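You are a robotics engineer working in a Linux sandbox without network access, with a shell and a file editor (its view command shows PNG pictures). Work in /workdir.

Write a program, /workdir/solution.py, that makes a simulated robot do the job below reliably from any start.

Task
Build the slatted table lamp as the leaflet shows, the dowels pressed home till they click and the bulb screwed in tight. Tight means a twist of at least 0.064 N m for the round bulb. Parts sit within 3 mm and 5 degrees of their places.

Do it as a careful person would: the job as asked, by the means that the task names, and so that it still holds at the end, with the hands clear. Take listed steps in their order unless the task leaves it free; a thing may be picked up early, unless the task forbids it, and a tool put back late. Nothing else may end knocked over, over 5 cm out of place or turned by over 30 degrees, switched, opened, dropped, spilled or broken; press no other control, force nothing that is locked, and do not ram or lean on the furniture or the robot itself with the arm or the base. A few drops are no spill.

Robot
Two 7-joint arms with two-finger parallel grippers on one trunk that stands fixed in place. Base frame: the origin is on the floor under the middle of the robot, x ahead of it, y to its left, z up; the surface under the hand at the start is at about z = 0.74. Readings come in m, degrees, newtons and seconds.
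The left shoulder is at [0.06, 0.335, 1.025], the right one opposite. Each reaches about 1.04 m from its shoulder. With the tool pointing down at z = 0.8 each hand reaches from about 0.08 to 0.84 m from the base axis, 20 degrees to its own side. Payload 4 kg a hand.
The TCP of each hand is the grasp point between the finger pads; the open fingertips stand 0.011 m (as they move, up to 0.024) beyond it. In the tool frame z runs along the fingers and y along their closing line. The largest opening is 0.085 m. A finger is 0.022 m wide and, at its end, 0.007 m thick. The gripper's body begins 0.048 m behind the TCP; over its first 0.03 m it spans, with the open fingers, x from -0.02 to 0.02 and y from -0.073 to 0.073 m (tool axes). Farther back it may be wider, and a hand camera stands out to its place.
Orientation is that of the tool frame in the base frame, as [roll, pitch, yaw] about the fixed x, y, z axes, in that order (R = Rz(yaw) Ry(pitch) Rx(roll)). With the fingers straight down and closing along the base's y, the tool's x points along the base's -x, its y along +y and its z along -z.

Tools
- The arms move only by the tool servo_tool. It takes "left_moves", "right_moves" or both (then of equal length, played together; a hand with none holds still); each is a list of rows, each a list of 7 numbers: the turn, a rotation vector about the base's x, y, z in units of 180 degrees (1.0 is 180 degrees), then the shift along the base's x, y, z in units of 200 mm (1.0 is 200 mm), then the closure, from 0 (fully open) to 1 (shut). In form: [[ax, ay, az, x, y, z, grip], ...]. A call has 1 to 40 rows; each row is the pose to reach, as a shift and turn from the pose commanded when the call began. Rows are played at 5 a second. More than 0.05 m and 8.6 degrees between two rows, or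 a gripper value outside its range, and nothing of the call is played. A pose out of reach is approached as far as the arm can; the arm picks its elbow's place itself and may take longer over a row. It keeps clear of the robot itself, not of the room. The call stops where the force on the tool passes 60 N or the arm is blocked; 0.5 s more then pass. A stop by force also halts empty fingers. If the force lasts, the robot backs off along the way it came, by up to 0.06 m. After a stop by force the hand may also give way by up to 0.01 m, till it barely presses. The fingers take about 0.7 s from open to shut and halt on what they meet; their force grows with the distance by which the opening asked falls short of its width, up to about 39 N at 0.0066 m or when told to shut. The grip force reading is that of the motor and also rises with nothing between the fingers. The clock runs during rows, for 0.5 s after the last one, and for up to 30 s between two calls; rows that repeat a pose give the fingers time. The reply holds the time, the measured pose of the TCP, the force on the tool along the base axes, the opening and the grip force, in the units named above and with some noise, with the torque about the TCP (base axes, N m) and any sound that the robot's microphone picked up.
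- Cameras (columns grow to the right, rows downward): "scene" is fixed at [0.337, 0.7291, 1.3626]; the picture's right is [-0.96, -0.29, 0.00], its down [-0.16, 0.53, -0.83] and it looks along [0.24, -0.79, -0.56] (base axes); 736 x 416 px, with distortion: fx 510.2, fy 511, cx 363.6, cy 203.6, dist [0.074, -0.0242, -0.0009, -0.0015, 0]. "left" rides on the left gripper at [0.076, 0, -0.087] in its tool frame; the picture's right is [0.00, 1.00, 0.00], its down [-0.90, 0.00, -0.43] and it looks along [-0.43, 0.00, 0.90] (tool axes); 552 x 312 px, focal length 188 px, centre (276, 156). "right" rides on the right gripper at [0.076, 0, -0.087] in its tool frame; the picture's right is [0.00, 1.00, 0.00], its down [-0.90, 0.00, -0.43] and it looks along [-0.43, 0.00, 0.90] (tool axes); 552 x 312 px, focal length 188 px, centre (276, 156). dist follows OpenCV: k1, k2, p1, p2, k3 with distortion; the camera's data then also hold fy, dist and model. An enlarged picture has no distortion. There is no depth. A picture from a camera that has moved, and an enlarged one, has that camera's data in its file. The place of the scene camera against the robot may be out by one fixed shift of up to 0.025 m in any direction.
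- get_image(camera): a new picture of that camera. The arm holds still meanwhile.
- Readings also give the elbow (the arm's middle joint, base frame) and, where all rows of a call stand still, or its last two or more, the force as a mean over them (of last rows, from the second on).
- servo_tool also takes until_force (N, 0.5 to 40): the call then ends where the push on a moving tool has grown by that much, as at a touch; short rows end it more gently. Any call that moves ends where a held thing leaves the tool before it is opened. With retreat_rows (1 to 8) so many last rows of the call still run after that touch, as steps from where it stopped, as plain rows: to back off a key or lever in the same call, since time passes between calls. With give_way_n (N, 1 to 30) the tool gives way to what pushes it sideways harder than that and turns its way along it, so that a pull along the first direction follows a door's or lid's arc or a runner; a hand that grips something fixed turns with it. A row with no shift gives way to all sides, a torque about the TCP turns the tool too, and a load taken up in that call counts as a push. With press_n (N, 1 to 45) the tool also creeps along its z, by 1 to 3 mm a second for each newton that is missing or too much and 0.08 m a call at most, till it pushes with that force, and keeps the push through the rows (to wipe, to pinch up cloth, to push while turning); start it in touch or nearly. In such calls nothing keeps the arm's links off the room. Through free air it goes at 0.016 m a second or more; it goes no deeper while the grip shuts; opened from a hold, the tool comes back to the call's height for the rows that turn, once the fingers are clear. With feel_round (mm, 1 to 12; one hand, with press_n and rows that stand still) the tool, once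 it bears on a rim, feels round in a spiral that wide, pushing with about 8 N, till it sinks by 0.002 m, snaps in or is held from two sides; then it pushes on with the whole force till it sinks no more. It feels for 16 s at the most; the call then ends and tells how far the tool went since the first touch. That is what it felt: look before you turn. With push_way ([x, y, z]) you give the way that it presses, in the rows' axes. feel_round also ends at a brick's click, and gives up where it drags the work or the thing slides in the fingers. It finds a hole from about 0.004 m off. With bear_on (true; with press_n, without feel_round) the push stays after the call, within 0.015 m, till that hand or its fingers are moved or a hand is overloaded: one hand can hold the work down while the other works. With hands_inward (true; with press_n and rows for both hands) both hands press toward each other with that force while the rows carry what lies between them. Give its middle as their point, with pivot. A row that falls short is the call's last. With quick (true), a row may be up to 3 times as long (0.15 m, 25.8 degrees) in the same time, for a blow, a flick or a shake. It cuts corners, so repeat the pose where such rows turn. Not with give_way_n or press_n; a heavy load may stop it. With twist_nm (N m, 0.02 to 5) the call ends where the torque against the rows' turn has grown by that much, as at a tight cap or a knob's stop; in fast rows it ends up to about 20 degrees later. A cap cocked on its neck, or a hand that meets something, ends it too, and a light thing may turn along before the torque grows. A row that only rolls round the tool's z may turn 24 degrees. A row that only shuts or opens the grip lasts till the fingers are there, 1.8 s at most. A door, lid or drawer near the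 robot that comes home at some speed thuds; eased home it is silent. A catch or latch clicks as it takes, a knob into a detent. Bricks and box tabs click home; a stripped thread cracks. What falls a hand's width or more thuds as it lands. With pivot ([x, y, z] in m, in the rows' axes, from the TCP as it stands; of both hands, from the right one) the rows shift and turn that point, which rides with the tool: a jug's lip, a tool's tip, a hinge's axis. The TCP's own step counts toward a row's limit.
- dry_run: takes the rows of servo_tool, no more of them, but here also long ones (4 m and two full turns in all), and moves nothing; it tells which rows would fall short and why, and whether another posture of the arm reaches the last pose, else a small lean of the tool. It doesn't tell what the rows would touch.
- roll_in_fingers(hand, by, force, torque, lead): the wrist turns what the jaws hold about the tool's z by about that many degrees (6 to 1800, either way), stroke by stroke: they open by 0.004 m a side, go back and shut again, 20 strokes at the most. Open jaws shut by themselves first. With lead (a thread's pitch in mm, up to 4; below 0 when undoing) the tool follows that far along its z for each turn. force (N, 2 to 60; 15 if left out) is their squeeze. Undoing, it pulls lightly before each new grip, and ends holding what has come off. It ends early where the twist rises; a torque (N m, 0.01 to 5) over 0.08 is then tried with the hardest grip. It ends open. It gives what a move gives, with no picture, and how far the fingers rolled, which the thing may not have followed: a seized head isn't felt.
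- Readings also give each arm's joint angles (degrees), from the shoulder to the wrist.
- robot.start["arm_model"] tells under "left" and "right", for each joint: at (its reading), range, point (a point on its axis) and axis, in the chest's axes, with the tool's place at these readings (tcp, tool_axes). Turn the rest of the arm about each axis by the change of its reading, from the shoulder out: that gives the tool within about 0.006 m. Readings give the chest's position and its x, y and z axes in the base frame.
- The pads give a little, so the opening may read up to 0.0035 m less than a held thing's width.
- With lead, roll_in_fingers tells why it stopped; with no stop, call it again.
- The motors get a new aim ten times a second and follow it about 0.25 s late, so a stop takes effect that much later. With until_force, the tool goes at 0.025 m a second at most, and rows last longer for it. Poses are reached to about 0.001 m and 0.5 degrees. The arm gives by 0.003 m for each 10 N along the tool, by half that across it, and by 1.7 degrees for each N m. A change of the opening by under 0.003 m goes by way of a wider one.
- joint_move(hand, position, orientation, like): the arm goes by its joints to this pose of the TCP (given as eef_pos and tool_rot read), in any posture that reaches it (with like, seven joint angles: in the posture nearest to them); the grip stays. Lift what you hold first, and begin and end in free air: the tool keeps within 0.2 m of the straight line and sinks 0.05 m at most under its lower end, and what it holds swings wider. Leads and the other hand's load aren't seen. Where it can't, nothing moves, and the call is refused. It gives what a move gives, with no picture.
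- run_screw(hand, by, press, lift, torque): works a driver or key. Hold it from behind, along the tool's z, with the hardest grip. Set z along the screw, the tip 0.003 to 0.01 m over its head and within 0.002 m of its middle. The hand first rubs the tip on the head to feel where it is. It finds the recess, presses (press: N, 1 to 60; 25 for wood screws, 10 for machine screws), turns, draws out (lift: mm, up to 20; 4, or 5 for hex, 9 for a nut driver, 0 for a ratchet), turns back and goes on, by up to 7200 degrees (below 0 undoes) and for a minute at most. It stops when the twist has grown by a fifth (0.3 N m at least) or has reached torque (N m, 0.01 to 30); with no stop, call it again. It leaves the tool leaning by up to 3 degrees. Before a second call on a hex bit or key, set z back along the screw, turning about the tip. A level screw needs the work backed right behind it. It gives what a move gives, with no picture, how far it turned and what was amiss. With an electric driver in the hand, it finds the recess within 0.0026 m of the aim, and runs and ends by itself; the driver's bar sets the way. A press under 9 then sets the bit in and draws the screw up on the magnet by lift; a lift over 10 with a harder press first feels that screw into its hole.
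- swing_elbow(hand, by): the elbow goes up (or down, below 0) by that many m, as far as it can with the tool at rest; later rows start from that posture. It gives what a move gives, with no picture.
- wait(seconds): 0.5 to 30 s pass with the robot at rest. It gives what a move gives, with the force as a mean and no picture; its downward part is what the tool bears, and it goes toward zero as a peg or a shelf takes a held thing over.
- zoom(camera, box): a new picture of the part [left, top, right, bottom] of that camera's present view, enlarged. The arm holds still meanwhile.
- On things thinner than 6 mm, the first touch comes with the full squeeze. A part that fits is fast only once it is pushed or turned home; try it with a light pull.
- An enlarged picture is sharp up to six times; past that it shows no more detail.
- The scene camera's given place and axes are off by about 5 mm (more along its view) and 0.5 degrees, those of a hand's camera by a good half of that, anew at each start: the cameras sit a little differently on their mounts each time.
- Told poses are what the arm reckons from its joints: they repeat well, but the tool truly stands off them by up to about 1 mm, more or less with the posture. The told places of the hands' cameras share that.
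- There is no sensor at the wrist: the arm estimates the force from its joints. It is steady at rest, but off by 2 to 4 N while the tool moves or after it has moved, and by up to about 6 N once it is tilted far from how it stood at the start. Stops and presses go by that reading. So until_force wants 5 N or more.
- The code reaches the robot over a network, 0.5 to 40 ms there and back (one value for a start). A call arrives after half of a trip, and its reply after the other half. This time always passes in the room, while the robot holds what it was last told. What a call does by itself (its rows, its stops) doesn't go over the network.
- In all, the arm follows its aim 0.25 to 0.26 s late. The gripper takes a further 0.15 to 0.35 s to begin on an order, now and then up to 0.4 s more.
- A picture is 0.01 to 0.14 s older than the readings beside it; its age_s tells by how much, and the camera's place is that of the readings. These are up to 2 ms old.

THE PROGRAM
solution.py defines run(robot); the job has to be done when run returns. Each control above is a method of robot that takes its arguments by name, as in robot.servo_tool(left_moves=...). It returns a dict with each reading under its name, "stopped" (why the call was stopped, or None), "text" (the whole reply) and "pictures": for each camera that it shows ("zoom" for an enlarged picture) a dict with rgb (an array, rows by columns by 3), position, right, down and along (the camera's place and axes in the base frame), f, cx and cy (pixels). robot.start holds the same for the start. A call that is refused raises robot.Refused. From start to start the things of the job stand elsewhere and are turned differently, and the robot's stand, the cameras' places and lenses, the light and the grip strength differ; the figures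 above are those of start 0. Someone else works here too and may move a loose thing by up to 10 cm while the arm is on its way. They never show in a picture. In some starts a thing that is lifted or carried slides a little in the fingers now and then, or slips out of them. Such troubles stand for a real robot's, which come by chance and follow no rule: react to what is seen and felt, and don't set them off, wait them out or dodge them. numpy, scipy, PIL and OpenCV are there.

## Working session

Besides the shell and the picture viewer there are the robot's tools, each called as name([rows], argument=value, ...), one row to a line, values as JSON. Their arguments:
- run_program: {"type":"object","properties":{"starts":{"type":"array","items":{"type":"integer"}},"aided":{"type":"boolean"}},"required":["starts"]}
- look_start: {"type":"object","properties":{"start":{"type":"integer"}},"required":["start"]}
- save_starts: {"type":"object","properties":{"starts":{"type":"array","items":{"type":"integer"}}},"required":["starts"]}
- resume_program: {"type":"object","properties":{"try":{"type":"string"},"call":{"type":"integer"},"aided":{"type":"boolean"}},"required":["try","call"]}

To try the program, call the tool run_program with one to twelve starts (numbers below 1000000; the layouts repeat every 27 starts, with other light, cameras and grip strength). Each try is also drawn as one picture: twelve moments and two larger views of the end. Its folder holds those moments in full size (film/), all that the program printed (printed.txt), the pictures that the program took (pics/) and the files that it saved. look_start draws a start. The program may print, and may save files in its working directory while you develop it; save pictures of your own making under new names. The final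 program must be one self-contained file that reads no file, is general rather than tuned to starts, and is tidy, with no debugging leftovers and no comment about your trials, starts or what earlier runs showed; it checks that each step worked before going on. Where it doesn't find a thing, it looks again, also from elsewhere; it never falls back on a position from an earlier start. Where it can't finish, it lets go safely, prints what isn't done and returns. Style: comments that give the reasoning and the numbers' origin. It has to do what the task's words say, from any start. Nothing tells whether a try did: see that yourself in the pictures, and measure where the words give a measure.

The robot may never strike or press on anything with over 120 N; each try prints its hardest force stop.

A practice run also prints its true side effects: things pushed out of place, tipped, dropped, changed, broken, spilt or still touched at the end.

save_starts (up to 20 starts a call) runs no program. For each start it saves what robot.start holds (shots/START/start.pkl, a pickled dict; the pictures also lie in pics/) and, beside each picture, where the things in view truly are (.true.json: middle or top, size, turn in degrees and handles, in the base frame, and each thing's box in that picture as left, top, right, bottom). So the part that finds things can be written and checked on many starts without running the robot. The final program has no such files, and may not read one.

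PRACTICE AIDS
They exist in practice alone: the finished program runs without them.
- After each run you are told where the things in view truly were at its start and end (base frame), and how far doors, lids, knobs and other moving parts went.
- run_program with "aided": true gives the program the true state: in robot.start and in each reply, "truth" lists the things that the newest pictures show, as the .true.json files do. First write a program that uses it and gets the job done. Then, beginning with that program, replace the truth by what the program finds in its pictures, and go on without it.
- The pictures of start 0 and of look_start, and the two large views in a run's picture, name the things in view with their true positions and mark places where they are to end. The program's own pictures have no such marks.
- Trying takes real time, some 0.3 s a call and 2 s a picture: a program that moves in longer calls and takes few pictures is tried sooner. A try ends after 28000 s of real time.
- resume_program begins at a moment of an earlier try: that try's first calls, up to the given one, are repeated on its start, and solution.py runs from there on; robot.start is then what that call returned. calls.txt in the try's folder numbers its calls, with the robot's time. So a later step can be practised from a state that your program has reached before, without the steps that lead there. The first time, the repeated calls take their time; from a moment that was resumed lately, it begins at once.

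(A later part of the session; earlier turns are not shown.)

```bash
cd /workdir; ls; wc -l src/*.py; cat src/10_head.py src/20_pose.py src/30_shapes.py
```

```text
__pycache__
dev
pics
runs
shots
solution.py
src
start0
   18 src/10_head.py
   67 src/20_pose.py
  182 src/30_shapes.py
  203 src/40_vision.py
  167 src/50_detect.py
  214 src/60_arm.py
  111 src/70_plan.py
  588 src/80_job.py
 1550 total
from collections import namedtuple
from contextlib import suppress
from functools import cached_property, lru_cache
from itertools import chain, combinations, islice, product

import cv2
import numpy as np
from numpy.linalg import inv, norm
from scipy.optimize import least_squares
from scipy.spatial import ConvexHull, cKDTree
from scipy.spatial.transform import Rotation

MM = 0.001
X, Y, UP = np.eye(3)
TABLE = 0.74                                # height of the table top
WORK_AREA = ((0.27, 1.0), (-0.72, 0.62))    # the part of the table that the arms can serve


# ---------------------------------------------------------------- poses (4 x 4 matrices)

def pose(xyz=(0, 0, 0), turn=(0, 0, 0)):
    """A pose from a position and a rotation vector in degrees."""
    T = np.eye(4)
    T[:3, :3] = Rotation.from_rotvec(np.array(turn, float), degrees=True).as_matrix()
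    T[:3, 3] = xyz
    return T


def flat(x, y, z, yaw=0.0):
    return pose((x, y, z), (0, 0, yaw))


def turned(axis, angle):
    return pose(turn=np.eye(3)['xyz'.index(axis)] * angle)


def raised(T, dz):
    return pose((0, 0, dz)) @ T


def apply(T, points):
    return np.asarray(points) @ T[:3, :3].T + T[:3, 3]


def rotvec(R):
    return Rotation.from_matrix(R[:3, :3]).as_rotvec(degrees=True)


def heading(v):
    return np.degrees(np.arctan2(v[..., 1], v[..., 0]))


def wrap(angle, period=360):
    return (angle + period / 2) % period - period / 2


def unit(v):
    return v / np.maximum(norm(v, axis=-1, keepdims=True), 1e-12)


def swing(a, b):
    """The rotation vector of the shortest turn from direction a to direction b."""
    axis = np.cross(a, b)
    return unit(axis) * np.degrees(np.arctan2(norm(axis), np.dot(a, b)))


def tool_pose(xyz, yaw, lean=(0, 0, 0)):
    """Fingers down and the camera's side towards yaw, then leaned by a rotation vector."""
    return pose(xyz, lean) @ turned('z', yaw) @ turned('x', 180)


def tool_yaw(T):
    """The yaw that tool_pose was given; also for an array of poses."""
    return np.degrees(np.arctan2(T[..., 1, 0] + T[..., 0, 1], T[..., 0, 0] - T[..., 1, 1]))


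def tool_lean(T):
    return swing(-UP, T[:3, 2])


def backed(T, distance):
    """A tool pose drawn back along the fingers."""
    return T @ pose((0, 0, -distance))


# ---------------------------------------------------------------- shapes

def block(x, y, z):
    """Corners of a box; each side is a (from, to) in mm, or a size about the origin."""
    return MM * np.array(list(product(*[s if np.ndim(s) else (-s / 2, s / 2) for s in (x, y, z)])))


def circle(radius, z, centre=(0, 0), count=24):
    a = np.arange(count) * 2 * np.pi / count
    return MM * np.c_[centre[0] + radius * np.cos(a), centre[1] + radius * np.sin(a), 0 * a + z]


def lathe(*profile):
    """Corners of a round body from its (radius, height) pairs in mm."""
    return np.vstack([circle(radius, z) for radius, z in profile])


def chop(pairs, step=5 * MM):
    """Lines, given by their ends, cut into short pieces: an array of pieces x 2 x 3."""
    cuts = [np.linspace(a, b, max(1, round(norm(b - a) / step)) + 1) for a, b in pairs]
    return np.concatenate([np.stack([c[:-1], c[1:]], 1) for c in cuts])


def loop(corners):
    return chop(zip(corners, np.roll(corners, 1, 0)))


def box_edges(corners):
    return chop((a, b) for a, b in combinations(corners, 2) if np.sum(a != b) == 1)


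def hole_rims(centres, radius, *heights):
    return [loop(circle(radius, z, centre, 12)) for centre in centres for z in heights]


class Shape:
    """Convex solids, which hide and obstruct, and the sharp edges that show on them.

    The outline of a round solid depends on the viewpoint, so it is worked out per picture.
    """

    def __init__(self, name, blocks=(), rounds=(), edges=()):
        self.name, self.blocks, self.rounds, self.solids = name, blocks, rounds, [*blocks, *rounds]
        self.edges = np.concatenate([np.zeros((0, 2, 3)), *edges])
        hulls = [ConvexHull(corners) for corners in self.solids]
        self.planes = [np.unique(hull.equations.round(6), axis=0) for hull in hulls]
        skin = np.vstack([chop(hull.points[np.vstack([hull.simplices[:, :2], hull.simplices[:, 1:]])])
                          .reshape(-1, 3) for hull in hulls] + self.solids)
        self.skin = skin[np.unique((skin / (3 * MM)).round(), axis=0, return_index=True)[1]]
        self.corners = np.vstack(self.solids)
        self.middle = (self.corners.min(0) + self.corners.max(0)) / 2
        self.radius = norm(self.corners - self.middle, axis=1).max()

    def plus(self, other, T):
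        """This shape with another one built in at the pose T. Round parts have too much play
        to tell where the whole is, so they hide and obstruct but bring no lines."""
        return Shape(self.name, [*self.blocks, *[apply(T, corners) for corners in other.solids]], self.rounds,
                     [self.edges] + ([] if other.rounds else [apply(T, other.edges)]))


class Thing:
    """A shape at a pose in the base frame."""

    def __init__(self, shape, T):
        self.shape, self.T = shape, T

    @property
    def name(self):
        return self.shape.name

    @property
    def skin(self):
        return apply(self.T, self.shape.skin)

    @property
    def middle(self):
        return apply(self.T, self.shape.middle)

    @property
    def corners(self):
        return apply(self.T, self.shape.corners)

    def lines(self, eye):
        """Pieces of the sharp edges and of the outlines seen from eye, hidden ones included."""
        pieces = [apply(self.T, self.shape.edges)]
        for corners in self.shape.rounds:
            corners = apply(self.T, corners)
            view = apply(inv(pose(eye, swing(UP, unit(corners.mean(0) - eye)))), corners)
            rim = cv2.convexHull(np.float32(view[:, :2] / view[:, 2:]), returnPoints=False)
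            pieces.append(loop(corners[rim[:, 0]]))
        return np.concatenate(pieces)

    def hides(self, points, eye, grow):
        """Which points this thing, grown all round, hides. The lens's own housing doesn't."""
        local = inv(self.T)
        far = apply(local, points)
        near = apply(local, eye + 0.03 * unit(points - eye))
        hidden = np.zeros(len(points), bool)
        passing = norm(np.cross(unit(near - far), self.shape.middle - far), axis=1)
        rays = np.flatnonzero(passing < self.shape.radius + grow)
        for planes in self.shape.planes if len(rays) else ():
            # A ray hits a convex solid if it has entered every face before it leaves one.
            a, b = (end[rays] @ planes[:, :3].T + planes[:, 3] - grow for end in (far, near))
            crossing = a / np.where(a == b, 1e-12, a - b)
            enters = np.where(a >= b, crossing, 0).max(1, initial=0)
            leaves = np.where(a < b, crossing, 1).min(1, initial=1)
            hidden[rays] |= enters < leaves
        return hidden

    def distance(self, points):
        """Least distance of the points from this thing; short rather than long at corners."""
        local = apply(inv(self.T), points)
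        local = local[norm(local - self.shape.middle, axis=1) < self.shape.radius + FAR]
        return min((local @ planes[:, :3].T + planes[:, 3]).max(1).min(initial=FAR)
                   for planes in self.shape.planes)


def upright(thing):
    return abs(thing.T[2, 2]) > 0.9


FAR = 0.07      # gaps wider than this are not told apart


def gap(thing, others):
    """The narrowest gap between a thing and the others; below zero where they overlap."""
    gaps, skin = [FAR], thing.skin
    for other in others:
        if norm(other.middle - thing.middle) < other.shape.radius + thing.shape.radius + FAR:
            gaps += [other.distance(skin), thing.distance(other.skin)]
    return min(gaps)


def slat(name, length):
    body, holes = block(length, 24, (0, 22)), [(s * (length / 2 - 17), 0) for s in (-1, 1)]
    return Shape(name, [body], edges=[box_edges(body), *hole_rims(holes, 5.6, 0, 22)])


# The kit, measured in close-up pictures (mm). A part's origin is the middle of its underside.
HOLES = list(product((-65, 65), (-45, 45)))
BASE = Shape('base', [block(176, 136, (0, 26))], [lathe((24, 26), (24, 33)), lathe((17, 26), (17, 56))],
             [box_edges(block(176, 136, (0, 26))), *hole_rims(HOLES, 5.2, 26)])
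DOWEL = Shape('dowel', rounds=[lathe((3.8, 0), (5, 1.5), (5, 128.5), (3.8, 130))])
BULB = Shape('bulb', rounds=[
    lathe(*[(20 * np.cos(a), 52 + 20 * np.sin(a)) for a in np.radians(range(-50, 90, 15))]),
    lathe((12.7, 0), (12.7, 20), (14.5, 36))])
TUBE = Shape('tube shade', rounds=[lathe((28, 0), (28, 104))],
             edges=[loop(circle(r, z)) for r in (24.8, 28) for z in (0, 104)])
LONG, SHORT = slat('long slat', 164), slat('short slat', 124)
FRAME = Shape('frame', [block(164, side, (0, 18)) for side in ((-62, -34), (34, 62))]
              + [block(side, 124, (0, 18)) for side in ((-82, -54), (54, 82))],
              edges=[box_edges(block(164, 124, (0, 18))), box_edges(block(108, 68, (0, 18))),
                     *hole_rims(HOLES, 5.6, 0, 18)])

ROUND = (DOWEL, BULB, TUBE)
RACK = Shape('rack', [block(250, 52, (0, 26))], edges=[box_edges(block(250, 52, (0, 26)))])


def fingertip(opening):
    """How far the fingertips stand beyond the TCP: each finger swings on a 57 mm link."""
    return np.sqrt(0.0571 ** 2 - (opening / 2 - 0.0049) ** 2) - 0.032


@lru_cache(None)
def gripper(opening_mm):
    """The hand in its tool frame, from the data sheet and side views by the other hand (mm)."""
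    pad, tip = opening_mm / 2, fingertip(opening_mm * MM) / MM
    pieces = [
        [block(22, (pad, pad + 7), (tip - 40, tip)), block(22, (pad, pad + 13), (tip - 40, tip - 10))],
        [block(39, (pad + 1, pad + 13), (tip - 48, tip - 40)), block(39, (6, 19), (-88, -78))],
        [block(27, (pad + 7, pad + 28), (tip - 54, tip - 45)), block(27, (30, 69), (-82, -70))]]
    fingers = [np.vstack(piece) * (1, side, 1) for piece in pieces for side in (-1, 1)]
    palm = np.vstack([block(30, 44, (-60, -50)), block(34, 92, (-105, -80))])
    return Shape('hand', fingers + [
        palm, lathe((42, -100), (45, -300))[::2], block((-57, -30), 40, (-130, -85)),
        block((55, 100), 40, (-125, -85)), block((30, 85), 100, (-185, -135))])


def hand_at(T, opening):
    return Thing(gripper(round(opening / MM)), T)
```

```bash
cd /workdir; cat src/40_vision.py src/50_detect.py
```

```text
# ---------------------------------------------------------------- fitting shapes to pictures

EDGE = 0.12     # a step in colour of this share of the brightness is an edge rather than grain


class Picture:
    """A hand camera's picture. in_front is the hand and its load as they stood for it."""

    def __init__(self, data, arm, in_front):
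        self.rgb, self.arm, self.in_front = np.float32(data['rgb']), arm, in_front
        self.f, self.centre = data['f'], np.array([data['cx'], data['cy']])
        self.size = np.array(self.rgb.shape[1::-1])
        self.told = pose(data['position'])
        self.told[:3, :3] = np.transpose([data[axis] for axis in ('right', 'down', 'along')])
        # Brightness and two colour differences; red against green tells wood from the table.
        mix = np.float32([[1 / 3, 1 / 3, 1 / 3], [2, -2, 0], [0, -1, 1]])
        self.colour = cv2.GaussianBlur(self.rgb @ mix.T, (0, 0), 0.6)

    @property
    def T(self):
        return self.told @ self.arm.mount

    def project(self, points, T=None):
        local = apply(inv(self.T if T is None else T), points)
        return self.centre + self.f * local[..., :2] / np.maximum(local[..., 2:], 1e-3)

    def shows(self, points, others=()):
        """Which points lie within the picture and behind none of the others."""
        pixels = self.project(points)
        shown = ((pixels > 2) & (pixels < self.size - 3)).all(-1)
        for other in others:
            shown &= ~other.hides(points, self.T[:3, 3], 1.5 * MM)
        return shown

    @cached_property
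    def foreground(self):
        """Per pixel: +1 on a thing, -1 on the table, 0 where the hand is in the way.

        Every part is redder than the table, in shadow and in glare too; white parts that
        burn out lose their colour, but are far brighter.
        """
        u, v = np.meshgrid(*[np.arange(1.5, n, 4) for n in self.size])
        rays = np.stack([u - self.centre[0], v - self.centre[1], 0 * u + self.f], -1) @ self.T[:3, :3].T
        eye = self.T[:3, 3]
        spots = (eye + rays * (eye[2] - TABLE) / np.maximum(-rays[..., 2:], 1)).reshape(-1, 3)
        hand = np.any([thing.hides(spots, eye, 2 * MM) for thing in self.in_front], 0)
        table = (~hand & inside(spots)).reshape(u.shape)
        logs = np.log(cv2.GaussianBlur(self.rgb, (0, 0), 0.8) + 8)
        red, bright = logs[..., 0] - logs[..., 1], logs.mean(2)
        red, bright = (a - np.percentile(a[2::4, 2::4][table], 40) for a in (red, bright))
        sure = np.clip(np.maximum((red - 0.06) / 0.03, (bright - 0.55) / 0.1), -1, 1)
        return np.float32(sure * cv2.resize(np.float32(~hand).reshape(u.shape), self.size))


def inside(points, margin=0.0):
    low, high = np.transpose(WORK_AREA)
    return ((points[..., :2] > low + margin) & (points[..., :2] < high - margin)).all(-1)


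class Trace:
    """The lines of a thing that a picture should show, and the edges that it does show there."""

    def __init__(self, thing, picture, others):
        self.picture, eye = picture, picture.T[:3, 3]
        lines = thing.lines(eye)
        length = norm(np.diff(picture.project(lines), axis=1)[:, 0], axis=1)
        lines = lines[picture.shows(lines.mean(1)) & (length > 1)]
        # Shrunk, a thing doesn't hide its own edges; grown, another one hides doubtful ones.
        for other in {thing, *others, *picture.in_front}:
            lines = lines[~other.hides(lines.mean(1), eye, -0.5 * MM if other is thing else 1.5 * MM)]
        self.lines, self.points = lines, lines.mean(1)
        self.mm = MM * picture.f / norm(self.points - eye, axis=1)      # pixels per mm

    def scan(self, shift, reach):
        """Edge strength across each shifted line, in half pixels as far as reach pixels."""
        a, b = self.picture.project(apply(shift, self.lines)).transpose(1, 0, 2)
        self.pixels, self.normals = (a + b) / 2, unit(b - a)[:, ::-1] * (1, -1)
        steps = np.arange(-2 * np.ceil(reach) - 2, 2 * np.ceil(reach) + 3) / 2
        across = self.normals[:, None] * steps[:, None]
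        colour = np.mean([cv2.remap(self.picture.colour, np.float32((a + w * (b - a))[:, None] + across),
                                    None, cv2.INTER_LINEAR, borderMode=cv2.BORDER_REPLICATE)
                          for w in (1 / 6, 1 / 2, 5 / 6)], 0)
        brightness = colour[..., :1].mean(1) + 15
        return steps[2:-2], norm(colour[:, 4:] - colour[:, :-4], axis=2) / brightness

    def offsets(self, shift, camera=None):
        """How far the shifted lines stand across those of the last scan, in pixels."""
        pixels = self.picture.project(apply(shift, self.points), camera)
        return np.sum((pixels - self.pixels) * self.normals, 1)

    def match(self, shift, gate):
        """Pair each shifted line with the best edge within about gate mm, if there is one."""
        width = np.maximum(gate * self.mm, 1.2)[:, None]
        steps, strength = self.scan(shift, width.max() + 1)
        before, here, after = strength[:, :-2], strength[:, 1:-1], strength[:, 2:]
        where = steps[1:-1] + (after - before) / np.maximum(4 * (2 * here - before - after), 1e-6)
        peak = (here >= before) & (here > after) & (here > EDGE) & (np.abs(where) < width)
        merit = np.where(peak, here / (here + EDGE) * (1 - 0.5 * (where / width) ** 2), 0)
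        self.found = peak.any(1)
        self.edges = where[np.arange(len(where)), merit.argmax(1)]

    def misfit(self, shift, camera=None):
        """Distances from the paired edges, in units of their scatter (0.4 pixels + 0.2 mm)."""
        return ((self.offsets(shift, camera) - self.edges) / (0.4 + 0.2 * self.mm))[self.found]


def freedoms(frame, lever, **reach):
    """A function from numbers (mm) to a small motion along (xyz) and about (XYZ) frame's axes.

    The keywords name the freedoms and say how many mm each may be out. A turn is counted by
    the way that it moves a point lever metres from the frame's origin.
    """
    columns, back = ['xyzXYZ'.index(name) for name in reach], inv(frame)

    def motion(numbers):
        twist = np.zeros(6)
        twist[columns] = MM * np.asarray(numbers)
        return frame @ pose(twist[:3], np.degrees(twist[3:] / lever)) @ back

    motion.reach = np.array(list(reach.values()), float)
    return motion


def sliding(thing, reach=12):
    """What a thing on the table can do. Turning a round one about its axis changes nothing."""
    turn = {} if thing.shape in ROUND and upright(thing) else {'Z': reach}
    return freedoms(pose(thing.middle), thing.shape.radius, x=reach, y=reach, **turn)


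# The pose found, the share of the thing's lines that then lie on an edge, and their number.
Fit = namedtuple('Fit', 'T share count')


def fit(thing, pictures, others, motion):
    """Find the motion that lays a thing's lines on the edges seen."""
    traces = [Trace(thing, picture, others) for picture in pictures]
    traces = [trace for trace in traces if len(trace.lines) > 3]
    numbers, reach = 0 * motion.reach, motion.reach
    if not traces:
        return Fit(thing.T, 0.0, 0)
    # Parallel edges lie a few mm apart, so a whole grid of the wider freedoms is tried first.
    while reach.max() > 1.5:
        step = np.where(reach > 1.5, reach / 7, 0)
        grid = np.array(list(product(*[s * np.arange(-7, 8) if s else [0] for s in step])))
        votes = -norm((numbers + grid) / motion.reach, axis=1)
        for trace in traces:
            steps, strength = trace.scan(motion(numbers), 1.8 * reach.max() * trace.mm.max())
            slack = 1 + 2 * round(step.max() * trace.mm.mean())
            strength = cv2.dilate(np.float32(strength ** 2 / (strength ** 2 + EDGE ** 2)), np.ones((1, slack)))
            rates = np.array([trace.offsets(motion(numbers + one)) for one in np.eye(len(numbers))])
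            cells = np.clip(2 * (grid @ rates - steps[0]) + 0.5, 0, len(steps) - 1).astype(int)
            votes += strength[np.arange(len(strength)), cells].sum(1)
        numbers, reach = numbers + grid[votes.argmax()], 1.5 * step

    # Then each line is drawn to its edge. Neighbouring pieces err alike, so all of them count
    # as 12 measurements; what the picture leaves open stays as it is.
    def misfit(more):
        misses = np.concatenate([trace.misfit(motion(start + more)) for trace in traces])
        misses *= np.sqrt(12 / max(len(misses), 12) / np.hypot(1, misses))      # outliers count less
        return np.r_[more / 3, (start + more) / motion.reach, misses]

    for gate in (1.5, 0.8):
        start = numbers
        for trace in traces:
            trace.match(motion(start), gate)
        numbers = start + least_squares(misfit, 0 * start, max_nfev=8).x
    for trace in traces:
        trace.match(motion(numbers), 1.5)
    found = np.concatenate([trace.found for trace in traces])
    return Fit(motion(numbers) @ thing.T, found.mean(), len(found))


def first_best(fits, margin):
    """The best of some fits, where a later one must beat the earlier ones by a margin."""
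    best = fits[0]
    for other in fits[1:]:
        if other.share > best.share + margin:
            best = other
    return best


def calibrate(arm, pictures, thing):
    """Find how the camera sits on its mount, from views of one thing from several sides.

    The told place is out by some 3 mm and 0.3 degrees: hence the lever of 3 mm / 0.3 degrees.
    Till then a thing seems to float, so each view's first fit is free in height too.
    """
    slide, mount = sliding(thing), freedoms(np.eye(4), 0.57, **dict.fromkeys('xyzXYZ', 3))
    floating = freedoms(pose(thing.middle), thing.shape.radius, x=15, y=15, z=12, Z=10)
    arm.mount, numbers = np.eye(4), np.zeros(9)
    traces = [Trace(thing, picture, []) for picture in pictures]
    shifts = [fit(thing, [picture], [], floating).T @ inv(thing.T) for picture in pictures]
    for gate in (2.0, 1.5, 1.0, 1.0):
        for trace, shift in zip(traces, shifts):
            trace.match(shift, gate)
        numbers = least_squares(lambda n: np.concatenate(
            [n[:6]] + [t.misfit(slide(n[6:]), t.picture.told @ mount(n[:6])) for t in traces]),
            numbers, loss='soft_l1', f_scale=2).x
        arm.mount, shifts = mount(numbers[:6]), [slide(numbers[6:])] * len(traces)
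    thing.T = shifts[0] @ thing.T
    return np.concatenate([trace.found for trace in traces]).mean()


# ---------------------------------------------------------------- finding things on the table

CELL = 3 * MM
GRID = np.stack(np.meshgrid(*[np.arange(*span, CELL) for span in WORK_AREA], [0.0], indexing='ij'), -1)[:, :, 0]


def lying(shape, axis, angle):
    """The pose of a shape tipped over, resting on z = 0 with its middle over the origin."""
    tipped = Thing(shape, turned(axis, angle))
    return pose((*-tipped.middle[:2], -tipped.corners[:, 2].min())) @ tipped.T


# How each thing can rest, the heights (mm) at which it then fills its footprint, and the turn
# after which it looks the same. The first posture is the one in which it is delivered.
# Big things come first, as small ones fit onto them too. A standing dowel has too small a
# footprint; it is looked for along the rack.
POSTURES = {
    'base': [(np.eye(4), (0, 26), 180)],
    'rack': [(np.eye(4), (0, 26), 180)],
    'frame': [(np.eye(4), (0, 18), 180)],
    'tube shade': [(np.eye(4), (0, 104), 0), (lying(TUBE, 'y', 90), (26,), 180)],
    'long slat': [(np.eye(4), (0, 22), 180), (lying(LONG, 'x', 90), (0, 22), 180)],
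    'short slat': [(np.eye(4), (0, 22), 180), (lying(SHORT, 'x', 90), (0, 22), 180)],
    'bulb': [(np.eye(4), (52,), 0), (lying(BULB, 'y', 82), (18,), 360)],
    'dowel': [(pose((0, 0, 6 * MM)), None, 0), (lying(DOWEL, 'y', 90), (5,), 180)],
}


def plan_view(pictures, heights, known):
    """Per cell of the table: towards +1 if something fills it at all these heights, else -1.

    Where a known thing covers the view, that is weak evidence that nothing else is there.
    """
    total, weight = 0.0, 1e-3
    for picture in pictures:
        seen = picture.foreground.copy()
        for thing in known:
            for corners in thing.shape.solids:
                corners = apply(thing.T, corners)
                if picture.shows(corners).any():
                    outline = cv2.convexHull(np.int32(picture.project(corners).clip(-3000, 3000).round()))
                    cv2.polylines(cv2.fillConvexPoly(seen, outline, -0.3), [outline], True, -0.3, 3)
        layers = [cv2.remap(seen, np.float32(picture.project(GRID + UP * (TABLE + h * MM))),
                            None, cv2.INTER_LINEAR) for h in heights]
        # Steep views count most: flat ones are coarse, and tall things cover much of them.
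        steep = unit(picture.T[:3, 3] - GRID - UP * TABLE)[..., 2] ** 4
        total = total + steep * np.min(layers, 0)
        weight = weight + steep * np.abs(np.min(layers, 0))
    return np.float32(total / (weight + 0.05))


def footprint(thing):
    """The cells round the origin that a thing covers."""
    half = int(norm(thing.corners[:, :2], axis=1).max() / CELL) + 5
    mask = np.zeros((2 * half + 1,) * 2, np.uint8)
    for corners in thing.shape.solids:
        cells = apply(thing.T, corners)[:, 1::-1] / CELL * 8 + half * 8 + 3.5
        mask = np.maximum(mask, cv2.resize(cv2.fillConvexPoly(
            np.zeros(np.multiply(mask.shape, 8), np.uint8), cv2.convexHull(np.int32(cells.round())), 255),
            mask.shape, interpolation=cv2.INTER_AREA))
    return np.float32(mask) / 255


def likely_places(shape, posture, pictures, known):
    """Where a footprint is filled and the 9 mm round it are bare table, the best first."""
    rest, heights, period = posture
    if shape.name == 'base':        # the lamp grows with each slat
        heights += (shape.edges[..., 2].max() / MM,)
    plan = plan_view(pictures, heights, known)
    yaws, scores = np.arange(0, period or 1, 5), []
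    for yaw in yaws:
        core = footprint(Thing(shape, turned('z', yaw) @ rest))
        band = cv2.dilate(core, cv2.getStructuringElement(cv2.MORPH_ELLIPSE, (7, 7))) - core
        scores.append(cv2.filter2D(plan, -1, (core / core.sum() - band / band.sum()) / 2,
                                   borderType=cv2.BORDER_CONSTANT))
    best, turn = np.max(scores, 0), np.argmax(scores, 0)
    peaks = np.argwhere((best == cv2.dilate(best, np.ones((5, 5)))) & (best > 0.25))
    for cell in sorted(map(tuple, peaks), key=lambda cell: -best[cell]):
        yield Thing(shape, flat(*GRID[cell][:2], TABLE, yaws[turn[cell]]) @ rest)


def emptiness(thing, picture):
    """The share of a thing's skin in view through which the picture shows the table."""
    skin = thing.skin
    pixels = picture.project(skin[picture.shows(skin, picture.in_front)]).round().astype(int)
    seen = cv2.dilate(picture.foreground, np.ones((3, 3)))[pixels[:, 1], pixels[:, 0]]
    return np.sum(seen < -0.8) / max(len(seen), 0.3 * len(skin))


def judge(thing, pictures, known):
    """Fit a guess to the two pictures that show it best; returns the evidence for it, or 0."""
    shown = {p: p.shows(thing.skin[::5], [*known, *p.in_front]).mean() for p in pictures}
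    if max(shown.values()) < 0.5:
        return 0
    views = sorted(pictures, key=lambda p: shown[p] / norm(p.T[:3, 3] - thing.middle) ** 3)[-2:]
    # The lamp has many edges that don't show, with the same wood on both sides; in return its
    # outline must be filled to the full.
    reach, least, most = (20, 0.52, 0.03) if thing.name == 'base' and thing.shape is not BASE else (10, 0.68, 0.14)
    thing.T, share, count = fit(thing, views, known, sliding(thing, reach))
    real = share > least and count > 12 and max(emptiness(thing, view) for view in views) < most
    return (share - least + 0.13) * count if real else 0


def overlap(a, b):
    """Whether the footprints of two things share more than rough fits may (150 mm2)."""
    outlines = [[cv2.convexHull(np.float32(apply(thing.T, corners)[:, :2] / MM))
                 for corners in thing.shape.solids] for thing in (a, b)]
    return any(cv2.intersectConvexConvex(p, q)[0] > 150 for p, q in product(*outlines))


def room_for(thing, known, clutter):
    """Things don't overlap, but for a standing dowel, which needs a hole on the rack's axis."""
    near = [k for k in known if norm(k.middle - thing.middle) < k.shape.radius + thing.shape.radius]
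    if thing.shape is DOWEL and upright(thing):
        return gap(thing, [k for k in near if k.shape is not RACK]) > 10 * MM and any(
            (np.abs(apply(inv(k.T), thing.middle)[:2]) < (0.12, 0.008)).all()
            for k in near if k.shape is RACK)
    return (not any(overlap(thing, k) for k in near)
            and (norm(clutter[:, :2] - thing.middle[:2], axis=1) > 9 * MM).all())


def discover(shapes, pictures, known, clutter):
    """Look in wide pictures for things of these shapes, beside those that are known.

    Fallen things are looked for only once the clutter is mapped, as it has look-alikes.
    """
    found = []
    for name, postures in POSTURES.items():
        wanted, guesses = [shape for shape in shapes if shape.name == name], []
        for posture in postures[:2 if len(clutter) else 1] if wanted else ():
            if posture[1] is None:
                guesses += [Thing(DOWEL, rack.T @ pose(x * X) @ posture[0]) for rack in known + found
                            if rack.shape is RACK for x in np.arange(-0.105, 0.11, 0.015)]
                continue
            places = likely_places(wanted[0], posture, pictures, known + found)
            guesses += islice((g for g in places if room_for(g, known + found, clutter)), 4 * len(wanted) + 6)
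        if name == 'base':      # with an odd slat on it, the lamp is not the same turned round
            guesses += [Thing(guess.shape, guess.T @ turned('z', 180)) for guess in guesses]
        # From afar a slat on its side looks much like an upright one, which is the likelier.
        merits = [judge(guess, pictures, known + found) * (1 if upright(guess) else 0.7)
                  for guess in guesses]
        for i in np.argsort(merits)[::-1]:
            if wanted and merits[i] > 0 and room_for(guesses[i], known + found, clutter):
                found.append(guesses[i])
                wanted.pop()
        if name == 'base' and wanted:       # its parts would be taken for loose ones
            break
    return found


def map_clutter(pictures, known):
    """Points that fill whatever is neither bare table nor a known thing.

    Its height can't be seen. The tallest such thing is the leaflet, which leans back from its
    foot, rising 1.3 mm per mm to 0.25 m; all clutter is taken to do so, from 20 mm on.
    """
    taken = cv2.morphologyEx(np.uint8(plan_view(pictures, (0,), known) > -0.05),
                             cv2.MORPH_OPEN, np.ones((5, 5)))
    depth = np.zeros(taken.shape)
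    for row in range(1, len(taken)):
        depth[row] = taken[row] * (depth[row - 1] + CELL)
    cells, tops = GRID[::3, ::3][taken[::3, ::3] > 0], depth[::3, ::3][taken[::3, ::3] > 0]
    tops = np.minimum(0.02 + 1.3 * tops, 0.25)
    return np.vstack([(cells + UP * (TABLE + tops - down)[:, None])[tops > down]
                      for down in np.arange(0, 0.25, 0.02)])
```

```bash
cd /workdir; cat src/60_arm.py src/70_plan.py
```

```text
# ---------------------------------------------------------------- one arm

WRIST = 0.3095      # from the wrist's centre to the TCP, by the arm model
REACH = 0.72        # from shoulder to wrist; the arm is straight at 0.735
SAFE = TABLE + 0.16     # 20 mm over the dowels' tips, the highest point of the work
TOUCH = 6           # N; the force estimate wanders by up to 4 N on the move
WIDE = 0.085        # the largest opening


class Trouble(Exception):
    """Something went otherwise than planned; a new look and a new try may mend it."""


class Arm:
    """An arm with its gripper and camera. load is the thing held, grasp its pose in the hand."""

    def __init__(self, robot, readings, name):
        self.robot, self.readings, self.name = robot, readings, name
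        self.side = 1 if name == 'left' else -1
        self.shoulder = np.array([0.06, self.side * 0.335, 1.025])
        self.closure, self.heard = 0.0, ''
        self.load = self.grasp = self.width = None
        self.mount = np.eye(4)
        self.first = Picture(readings['pictures'][name], self, [])
        self.lens = inv(self.T) @ self.first.told

    @property
    def T(self):
        T = pose(self.readings[self.name + '_eef_pos'])
        T[:3, :3] = Rotation.from_euler('xyz', self.readings[self.name + '_tool_rot'], True).as_matrix()
        return T

    @property
    def opening(self):
        return np.clip(self.readings[self.name + '_grip_width'], 0, WIDE)

    def call(self, tool, **arguments):
        """Use one of the robot's tools, and keep track of the load and of what was heard."""
        reply = getattr(self.robot, tool)(**arguments)
        self.readings.update(reply)
        self.heard += ''.join(line for line in reply['text'].splitlines() if line.startswith('heard'))
        if self.load:
            self.load.T = self.T @ self.grasp
            if self.slipped:
                raise Trouble(f'the {self.load.name} slipped out of the fingers')
        return reply

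    @property
    def slipped(self):
        return self.opening < self.width - 5 * MM

    # Reach

    def wrist(self, T):
        return T[..., :3, 3] - WRIST * T[..., :3, 2] - self.shoulder

    def easy_yaw(self, T):
        """The tool's yaw at which the last joint is at zero; the elbow's swing adds 20 degrees."""
        return heading(self.wrist(T)) - 20 * self.side

    def strain(self, T, rise, most_lean):
        """How awkward an array of tool poses is; infinite where the arm can't rise from one."""
        wrist = self.wrist(T)
        reach = np.maximum(norm(wrist, axis=-1), norm(wrist + rise * UP, axis=-1))
        twist = np.abs(wrap(tool_yaw(T) - self.easy_yaw(T)))
        lean = np.degrees(np.arccos(np.clip(-T[..., 2, 2], -1, 1)))
        across = 0.335 - self.side * T[..., 1, 3]
        # The last joint ends at 175 degrees; the trunk and the parked arm need room too.
        possible = (reach < REACH) & (twist < 140) & (lean < most_lean) & (wrist[..., 0] > 0.15) & (across < 0.56)
        cost = (lean / 20) ** 2 + (twist / 170) ** 2 + (np.maximum(reach - 0.66, 0) / 0.08) ** 2
        return np.where(possible, cost + np.abs(across), np.inf)

    def lifted(self, T, height):
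        """T, raised till hand and load clear a height, and leaned as far as the reach demands."""
        body = hand_at(np.eye(4), self.opening).corners
        if self.load:
            body = np.vstack([body, apply(self.grasp, self.load.shape.corners)])
        for _ in range(120):
            T = raised(T, max(0, height - apply(T, body)[:, 2].min()))
            if norm(self.wrist(T)) < REACH:
                break
            T = pose(T[:3, 3], 0.5 * unit(np.cross(T[:3, 2], self.wrist(T)))) @ pose(-T[:3, 3]) @ T
        return T

    # Motion

    def play(self, poses, **options):
        """Send poses as rows, the last one thrice so that the arm settles. Tells why it stopped."""
        poses, start = [*poses, poses[-1], poses[-1]], self.T
        while poses:
            some, poses = poses[:40], poses[40:]
            rows = [[*rotvec(T @ inv(start)) / 180, *(T - start)[:3, 3] / 0.2, self.closure] for T in some]
            stopped = self.call('servo_tool', **{self.name + '_moves': np.array(rows).tolist()}, **options)['stopped']
            if stopped and 'left the tool' in stopped and self.load:
                self.call('wait', seconds=1)
            if stopped:
                return stopped
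            start = some[-1]
        return None

    def off(self, goal):
        """How far the hand is off a pose: its shift, and its turn over the 0.1 m of a load."""
        return norm((self.T - goal)[:3, 3]) + 0.1 * np.radians(norm(rotvec(self.T @ inv(goal))))

    def glide(self, goal, turn=None, height=None):
        """Go in free air, gently at both ends; turn is the change of yaw if not the shortest."""
        if self.off(goal) < 4 * MM and abs(turn or 0) < 180:
            return
        start = self.T
        way, lean = (goal - start)[:3, 3], tool_lean(goal) - tool_lean(start)
        turn = wrap(tool_yaw(goal) - tool_yaw(start)) if turn is None else turn
        # The middle rows are 1.5 times the mean, and must keep under 0.05 m and 8.6 degrees.
        effort = max(norm(way) / 0.042, (abs(turn) + norm(lean)) / 7.5)
        steps = np.linspace(0, 1, int(1.5 * effort) + 3)[1:]
        poses = [tool_pose(start[:3, 3] + s * way, tool_yaw(start) + s * turn, tool_lean(start) + s * lean)
                 for s in steps * steps * (3 - 2 * steps)]
        if self.play(poses if height is None else [self.lifted(T, height) for T in poses]):
            raise Trouble(f'the {self.name} arm was stopped on its way')
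        if self.off(goal) > 0.02:
            raise Trouble(f'the {self.name} arm fell short of a pose')

    def settle(self, goal):
        """Glide to a pose, take out the millimetre that the arm leaves, and check that it is there."""
        self.glide(goal)
        for _ in range(2):
            if 1.3 * MM < self.off(goal) < 9 * MM:
                self.play([goal])
        if self.off(goal) > 4 * MM:
            raise Trouble(f'the {self.name} arm fell short of a pose')

    def feel(self, goal, force=TOUCH, step=5 * MM):
        """Go slowly in a straight line; tells whether the hand got there without a touch."""
        start = self.T
        way, turn = (goal - start)[:3, 3], rotvec(goal @ inv(start))
        steps = np.linspace(0, 1, int(max(norm(way) / step, norm(turn) / 3)) + 2)[1:]
        if self.play([pose(start[:3, 3] + s * way, s * turn) @ pose(-start[:3, 3]) @ start
                      for s in steps], until_force=force):
            return False
        # Held up by less than that force, the arm still aims at the goal: take the push off.
        short = (self.T - goal)[:3, 3]
        if norm(short) > 3 * MM:
            self.play([pose(short * min(1, 0.04 / norm(short))) @ self.T])
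        return norm(short) <= 3 * MM

    def travel(self, goal, height=SAFE):
        """Rise to clear a height, and cross over to above goal, turning the way that the wrist can."""
        start, end = self.lifted(self.T, height), self.lifted(goal, height)
        self.glide(start)
        # A load swings wide as it turns, so it crosses well in front of the leaflet.
        front = 0.66 if self.load and norm((end - start)[:2, 3]) > 0.1 else np.inf
        near_start, near_end = (pose(X * min(0, front - T[0, 3])) @ T for T in (start, end))
        self.glide(near_start)
        about = self.easy_yaw(self.T) - self.side * self.readings[self.name + '_joint angles'][6]
        now = about + wrap(tool_yaw(self.T) - about)
        then = self.easy_yaw(end) + wrap(tool_yaw(end) - self.easy_yaw(end))
        self.glide(near_end, then - now, height)
        self.glide(end)

    @property
    def wound_up(self):
        """The shoulder reaches each place in two ways, with its first joint half a turn apart;
        only the one with that joint near zero serves the whole table within the joint's range."""
        return abs(self.readings[self.name + '_joint angles'][0]) > 110

    def park(self):
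        """Go out of the other arm's way, and unwind the shoulder there if need be."""
        self.travel(tool_pose((0.4, self.side * 0.52, 1.03), 0))
        if self.wound_up:
            self.call('joint_move', hand=self.name, position=self.T[:3, 3].tolist(), orientation=[180, 0, 0],
                      like=[-50 * self.side, 15, 25 * self.side, 100, 0, 65, -25 * self.side])

    def fingers(self, opening):
        """Set the opening; 0 is the full grip."""
        self.closure = 1 - min(opening, WIDE) / WIDE
        if self.play([self.T]):         # a slip may be reported only now, which ends the call
            self.play([self.T])

    def let_go(self):
        """Open by 3.5 mm a side: enough to come free, and little enough for the room at hand."""
        self.load = None
        self.fingers(self.width + 7 * MM)

    # Camera

    def photo(self, points=None):
        """A wide picture, or one enlarged (six times at most) to show the points and 12 mm more."""
        if points is None:
            data = self.call('get_image', camera=self.name)['pictures'][self.name]
        else:
            size = self.first.size
            points = np.vstack([points + 12 * MM * side for side in (X, -X, Y, -Y)])
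            pixels = self.first.project(points, self.T @ self.lens @ self.mount).clip(0, size)
            low, high = pixels.min(0), pixels.max(0)
            half = size * max(*(high - low) / size, 1 / 6) / 2
            middle = np.clip((low + high) / 2, half, size - half)
            data = self.call('zoom', camera=self.name, box=np.r_[middle - half, middle + half].tolist())
            data = data['pictures']['zoom']
        held = [Thing(self.load.shape, self.load.T)] if self.load else []
        return Picture(data, self, [hand_at(self.T, self.opening), *held])

    def look_at(self, spot, height, yaw):
        """Hold the camera at a height over the table, with a spot in the clear part of its view.

        Far spots are seen from the front, which spares the reach and shows the dowels apart.
        """
        T = tool_pose((*spot[:2], TABLE + height), yaw, -Y * np.interp(spot[0], (0.55, 0.78), (0, 20)))
        for _ in range(3):
            # Between the picture's top and the fingertips, the middle lies 7 degrees inward.
            sight = T[:3, :3] @ (-0.12, 0, 1)
            T[:3, 3] = (*spot[:2], TABLE) + sight * height / sight[2] - T[:3, :3] @ self.lens[:3, 3]
            T = self.lifted(T, SAFE)
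        self.travel(T)


# ---------------------------------------------------------------- choosing a grasp

PAD = 12 * MM       # how far behind the fingertips the gripped point lies


def slat_grips(offsets):
    return [((side * x, 0, 11), axis, width, cost) for x, cost in offsets for side in {1, -1 if x else 1}
            for axis, width in ((Y, 24), (UP, 22))]


# Per part: the point gripped (mm), the axis gripped along (None: any across a round part), the
# width (mm) and a cost. A long slat is best held off its middle, or the knuckles meet the shade.
GRIPS = {
    'base': [((0, 0, 48), None, 34, 0)],
    'dowel': [((0, 0, z), None, 10, 0) for z in (19, 111)],
    'bulb': [((0, 0, 48), None, 40, 0)],
    'tube shade': [((0, 0, z), None, 56, 0) for z in (16, 88)],
    'long slat': slat_grips([(42, 0), (54, 0.4), (30, 0.6), (0, 0.8), (68, 1.5)]),
    'short slat': slat_grips([(0, 0), (15, 0.3), (30, 0.6), (48, 1.5)]),
    'frame': [((68 * side, y, 9), X, 28, abs(y) / 40) for side in (-1, 1) for y in (0, -18, 18)]
             + [((x, 48 * side, 9), Y, 28, 1) for side in (-1, 1) for x in (0, -36, 36)],
}

# hand: the tool's pose in the part's frame; held: the part's pose in the hand once gripped.
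Grasp = namedtuple('Grasp', 'hand held width cost')
Plan = namedtuple('Plan', 'arm thing grasp spare goal')


def grasps(thing):
    """All ways to take a thing as it rests now."""
    top = thing.corners[:, 2].max()
    for point, axis, width, cost in GRIPS[thing.name]:
        point, width = apply(thing.T, MM * np.array(point)), MM * width
        if axis is not None:
            closing = thing.T[:3, :3] @ axis
        else:
            closing = np.cross(thing.T[:3, 2], UP)
        if point[2] < top - 0.03 or abs(closing[2]) > 0.5:
            continue
        yaws = range(0, 360, 15) if norm(closing) < 0.5 else heading(closing) + np.array([-90, 90])
        # Leaning sideways gains reach; flat pads then tilt the part square with themselves.
        rolls = (0,) if axis is None else (0, -8, 8, -16, 16)
        fingers = gripper(round(width / MM) + 14).corners, gripper(round(width / MM)).corners
        for yaw, pitch in product(yaws, (0, -10, 10, -20, 20, -35, 35, -45, 45, -55, 55)):
            square = tool_pose(point, yaw) @ turned('y', pitch)
            for roll in rolls:
                T = backed(square @ turned('x', roll), fingertip(width) - PAD)
                lowest = min(apply(T, corners)[:, 2].min() for corners in fingers)
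                rise = max(0, TABLE + 3.5 * MM - lowest)
                if rise < PAD:
                    held = pose(apply(inv(raised(T, rise)), point) * (1, 0, 1)) @ inv(square) @ thing.T
                    # The camera sees no farther out than 14 degrees, and should see the part's end.
                    corners = apply(held, thing.shape.corners) - (0.076, 0, -0.087)
                    blind = thing.name != 'base' and (corners[:, 0] > 0.2 * corners[:, 2]).any()
                    yield Grasp(inv(thing.T) @ raised(T, rise), held, width, cost + abs(roll) / 16 + blind)


def flips(shape):
    """Bulb and base have a right way up; the other parts are the same turned over."""
    over = pose(2 * shape.middle) @ turned('x', 180)
    return [np.eye(4)] if shape.name in ('base', 'bulb') else [np.eye(4), over]


def least_drop(T, width, obstacles, most):
    """How far above T the hand must stay to open clear of the obstacles; None if over most."""
    def free(drop):
        hand = hand_at(raised(T, drop), width + 7 * MM)
        return hand.corners[:, 2].min() > TABLE + 2 * MM and gap(hand, obstacles) > 1 * MM

    if free(0):
        return 0.0
    if most == 0 or not free(most):
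        return None
    low, high = 0.0, most
    while high - low > 1.5 * MM:
        middle = (low + high) / 2
        low, high = (low, middle) if free(middle) else (middle, high)
    return high


def plan(arms, thing, goals, others, clutter, spare, rise=0.03, drop=0.0, lean=58):
    """The easiest way to carry a thing to one of the goal poses, or None.

    The fingers come down spare wider than the thing. At the goal the hand must be able to
    rise by rise, may let go drop too high, and leans by less than lean.
    """
    options = list(grasps(thing))
    if not options:
        return None
    goals = np.array([goal @ flip for goal in goals for flip in flips(thing.shape)])
    picks = thing.T @ np.array([grasp.hand for grasp in options])
    places = goals @ inv(np.array([grasp.held for grasp in options]))[:, None]
    costs = np.array([(arm.strain(picks, 0.03, 58) + [grasp.cost for grasp in options])[:, None]
                      + arm.strain(places, rise, lean) for arm in arms])

    @lru_cache(None)
    def can_pick(i):
        hand = hand_at(picks[i], options[i].width + spare)
        return min(gap(hand, [thing, *others]), hand.distance(clutter)) > spare / 2 - 4 * MM

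    tries = 0
    for a, i, j in zip(*np.unravel_index(costs.argsort(axis=None), costs.shape)):
        if costs[a, i, j] == np.inf or tries > 150:
            break
        if can_pick(i):
            tries += 1
            if least_drop(places[i, j], options[i].width, others, drop) is not None:
                return Plan(arms[a], thing, options[i], spare, goals[j])
    return None
```

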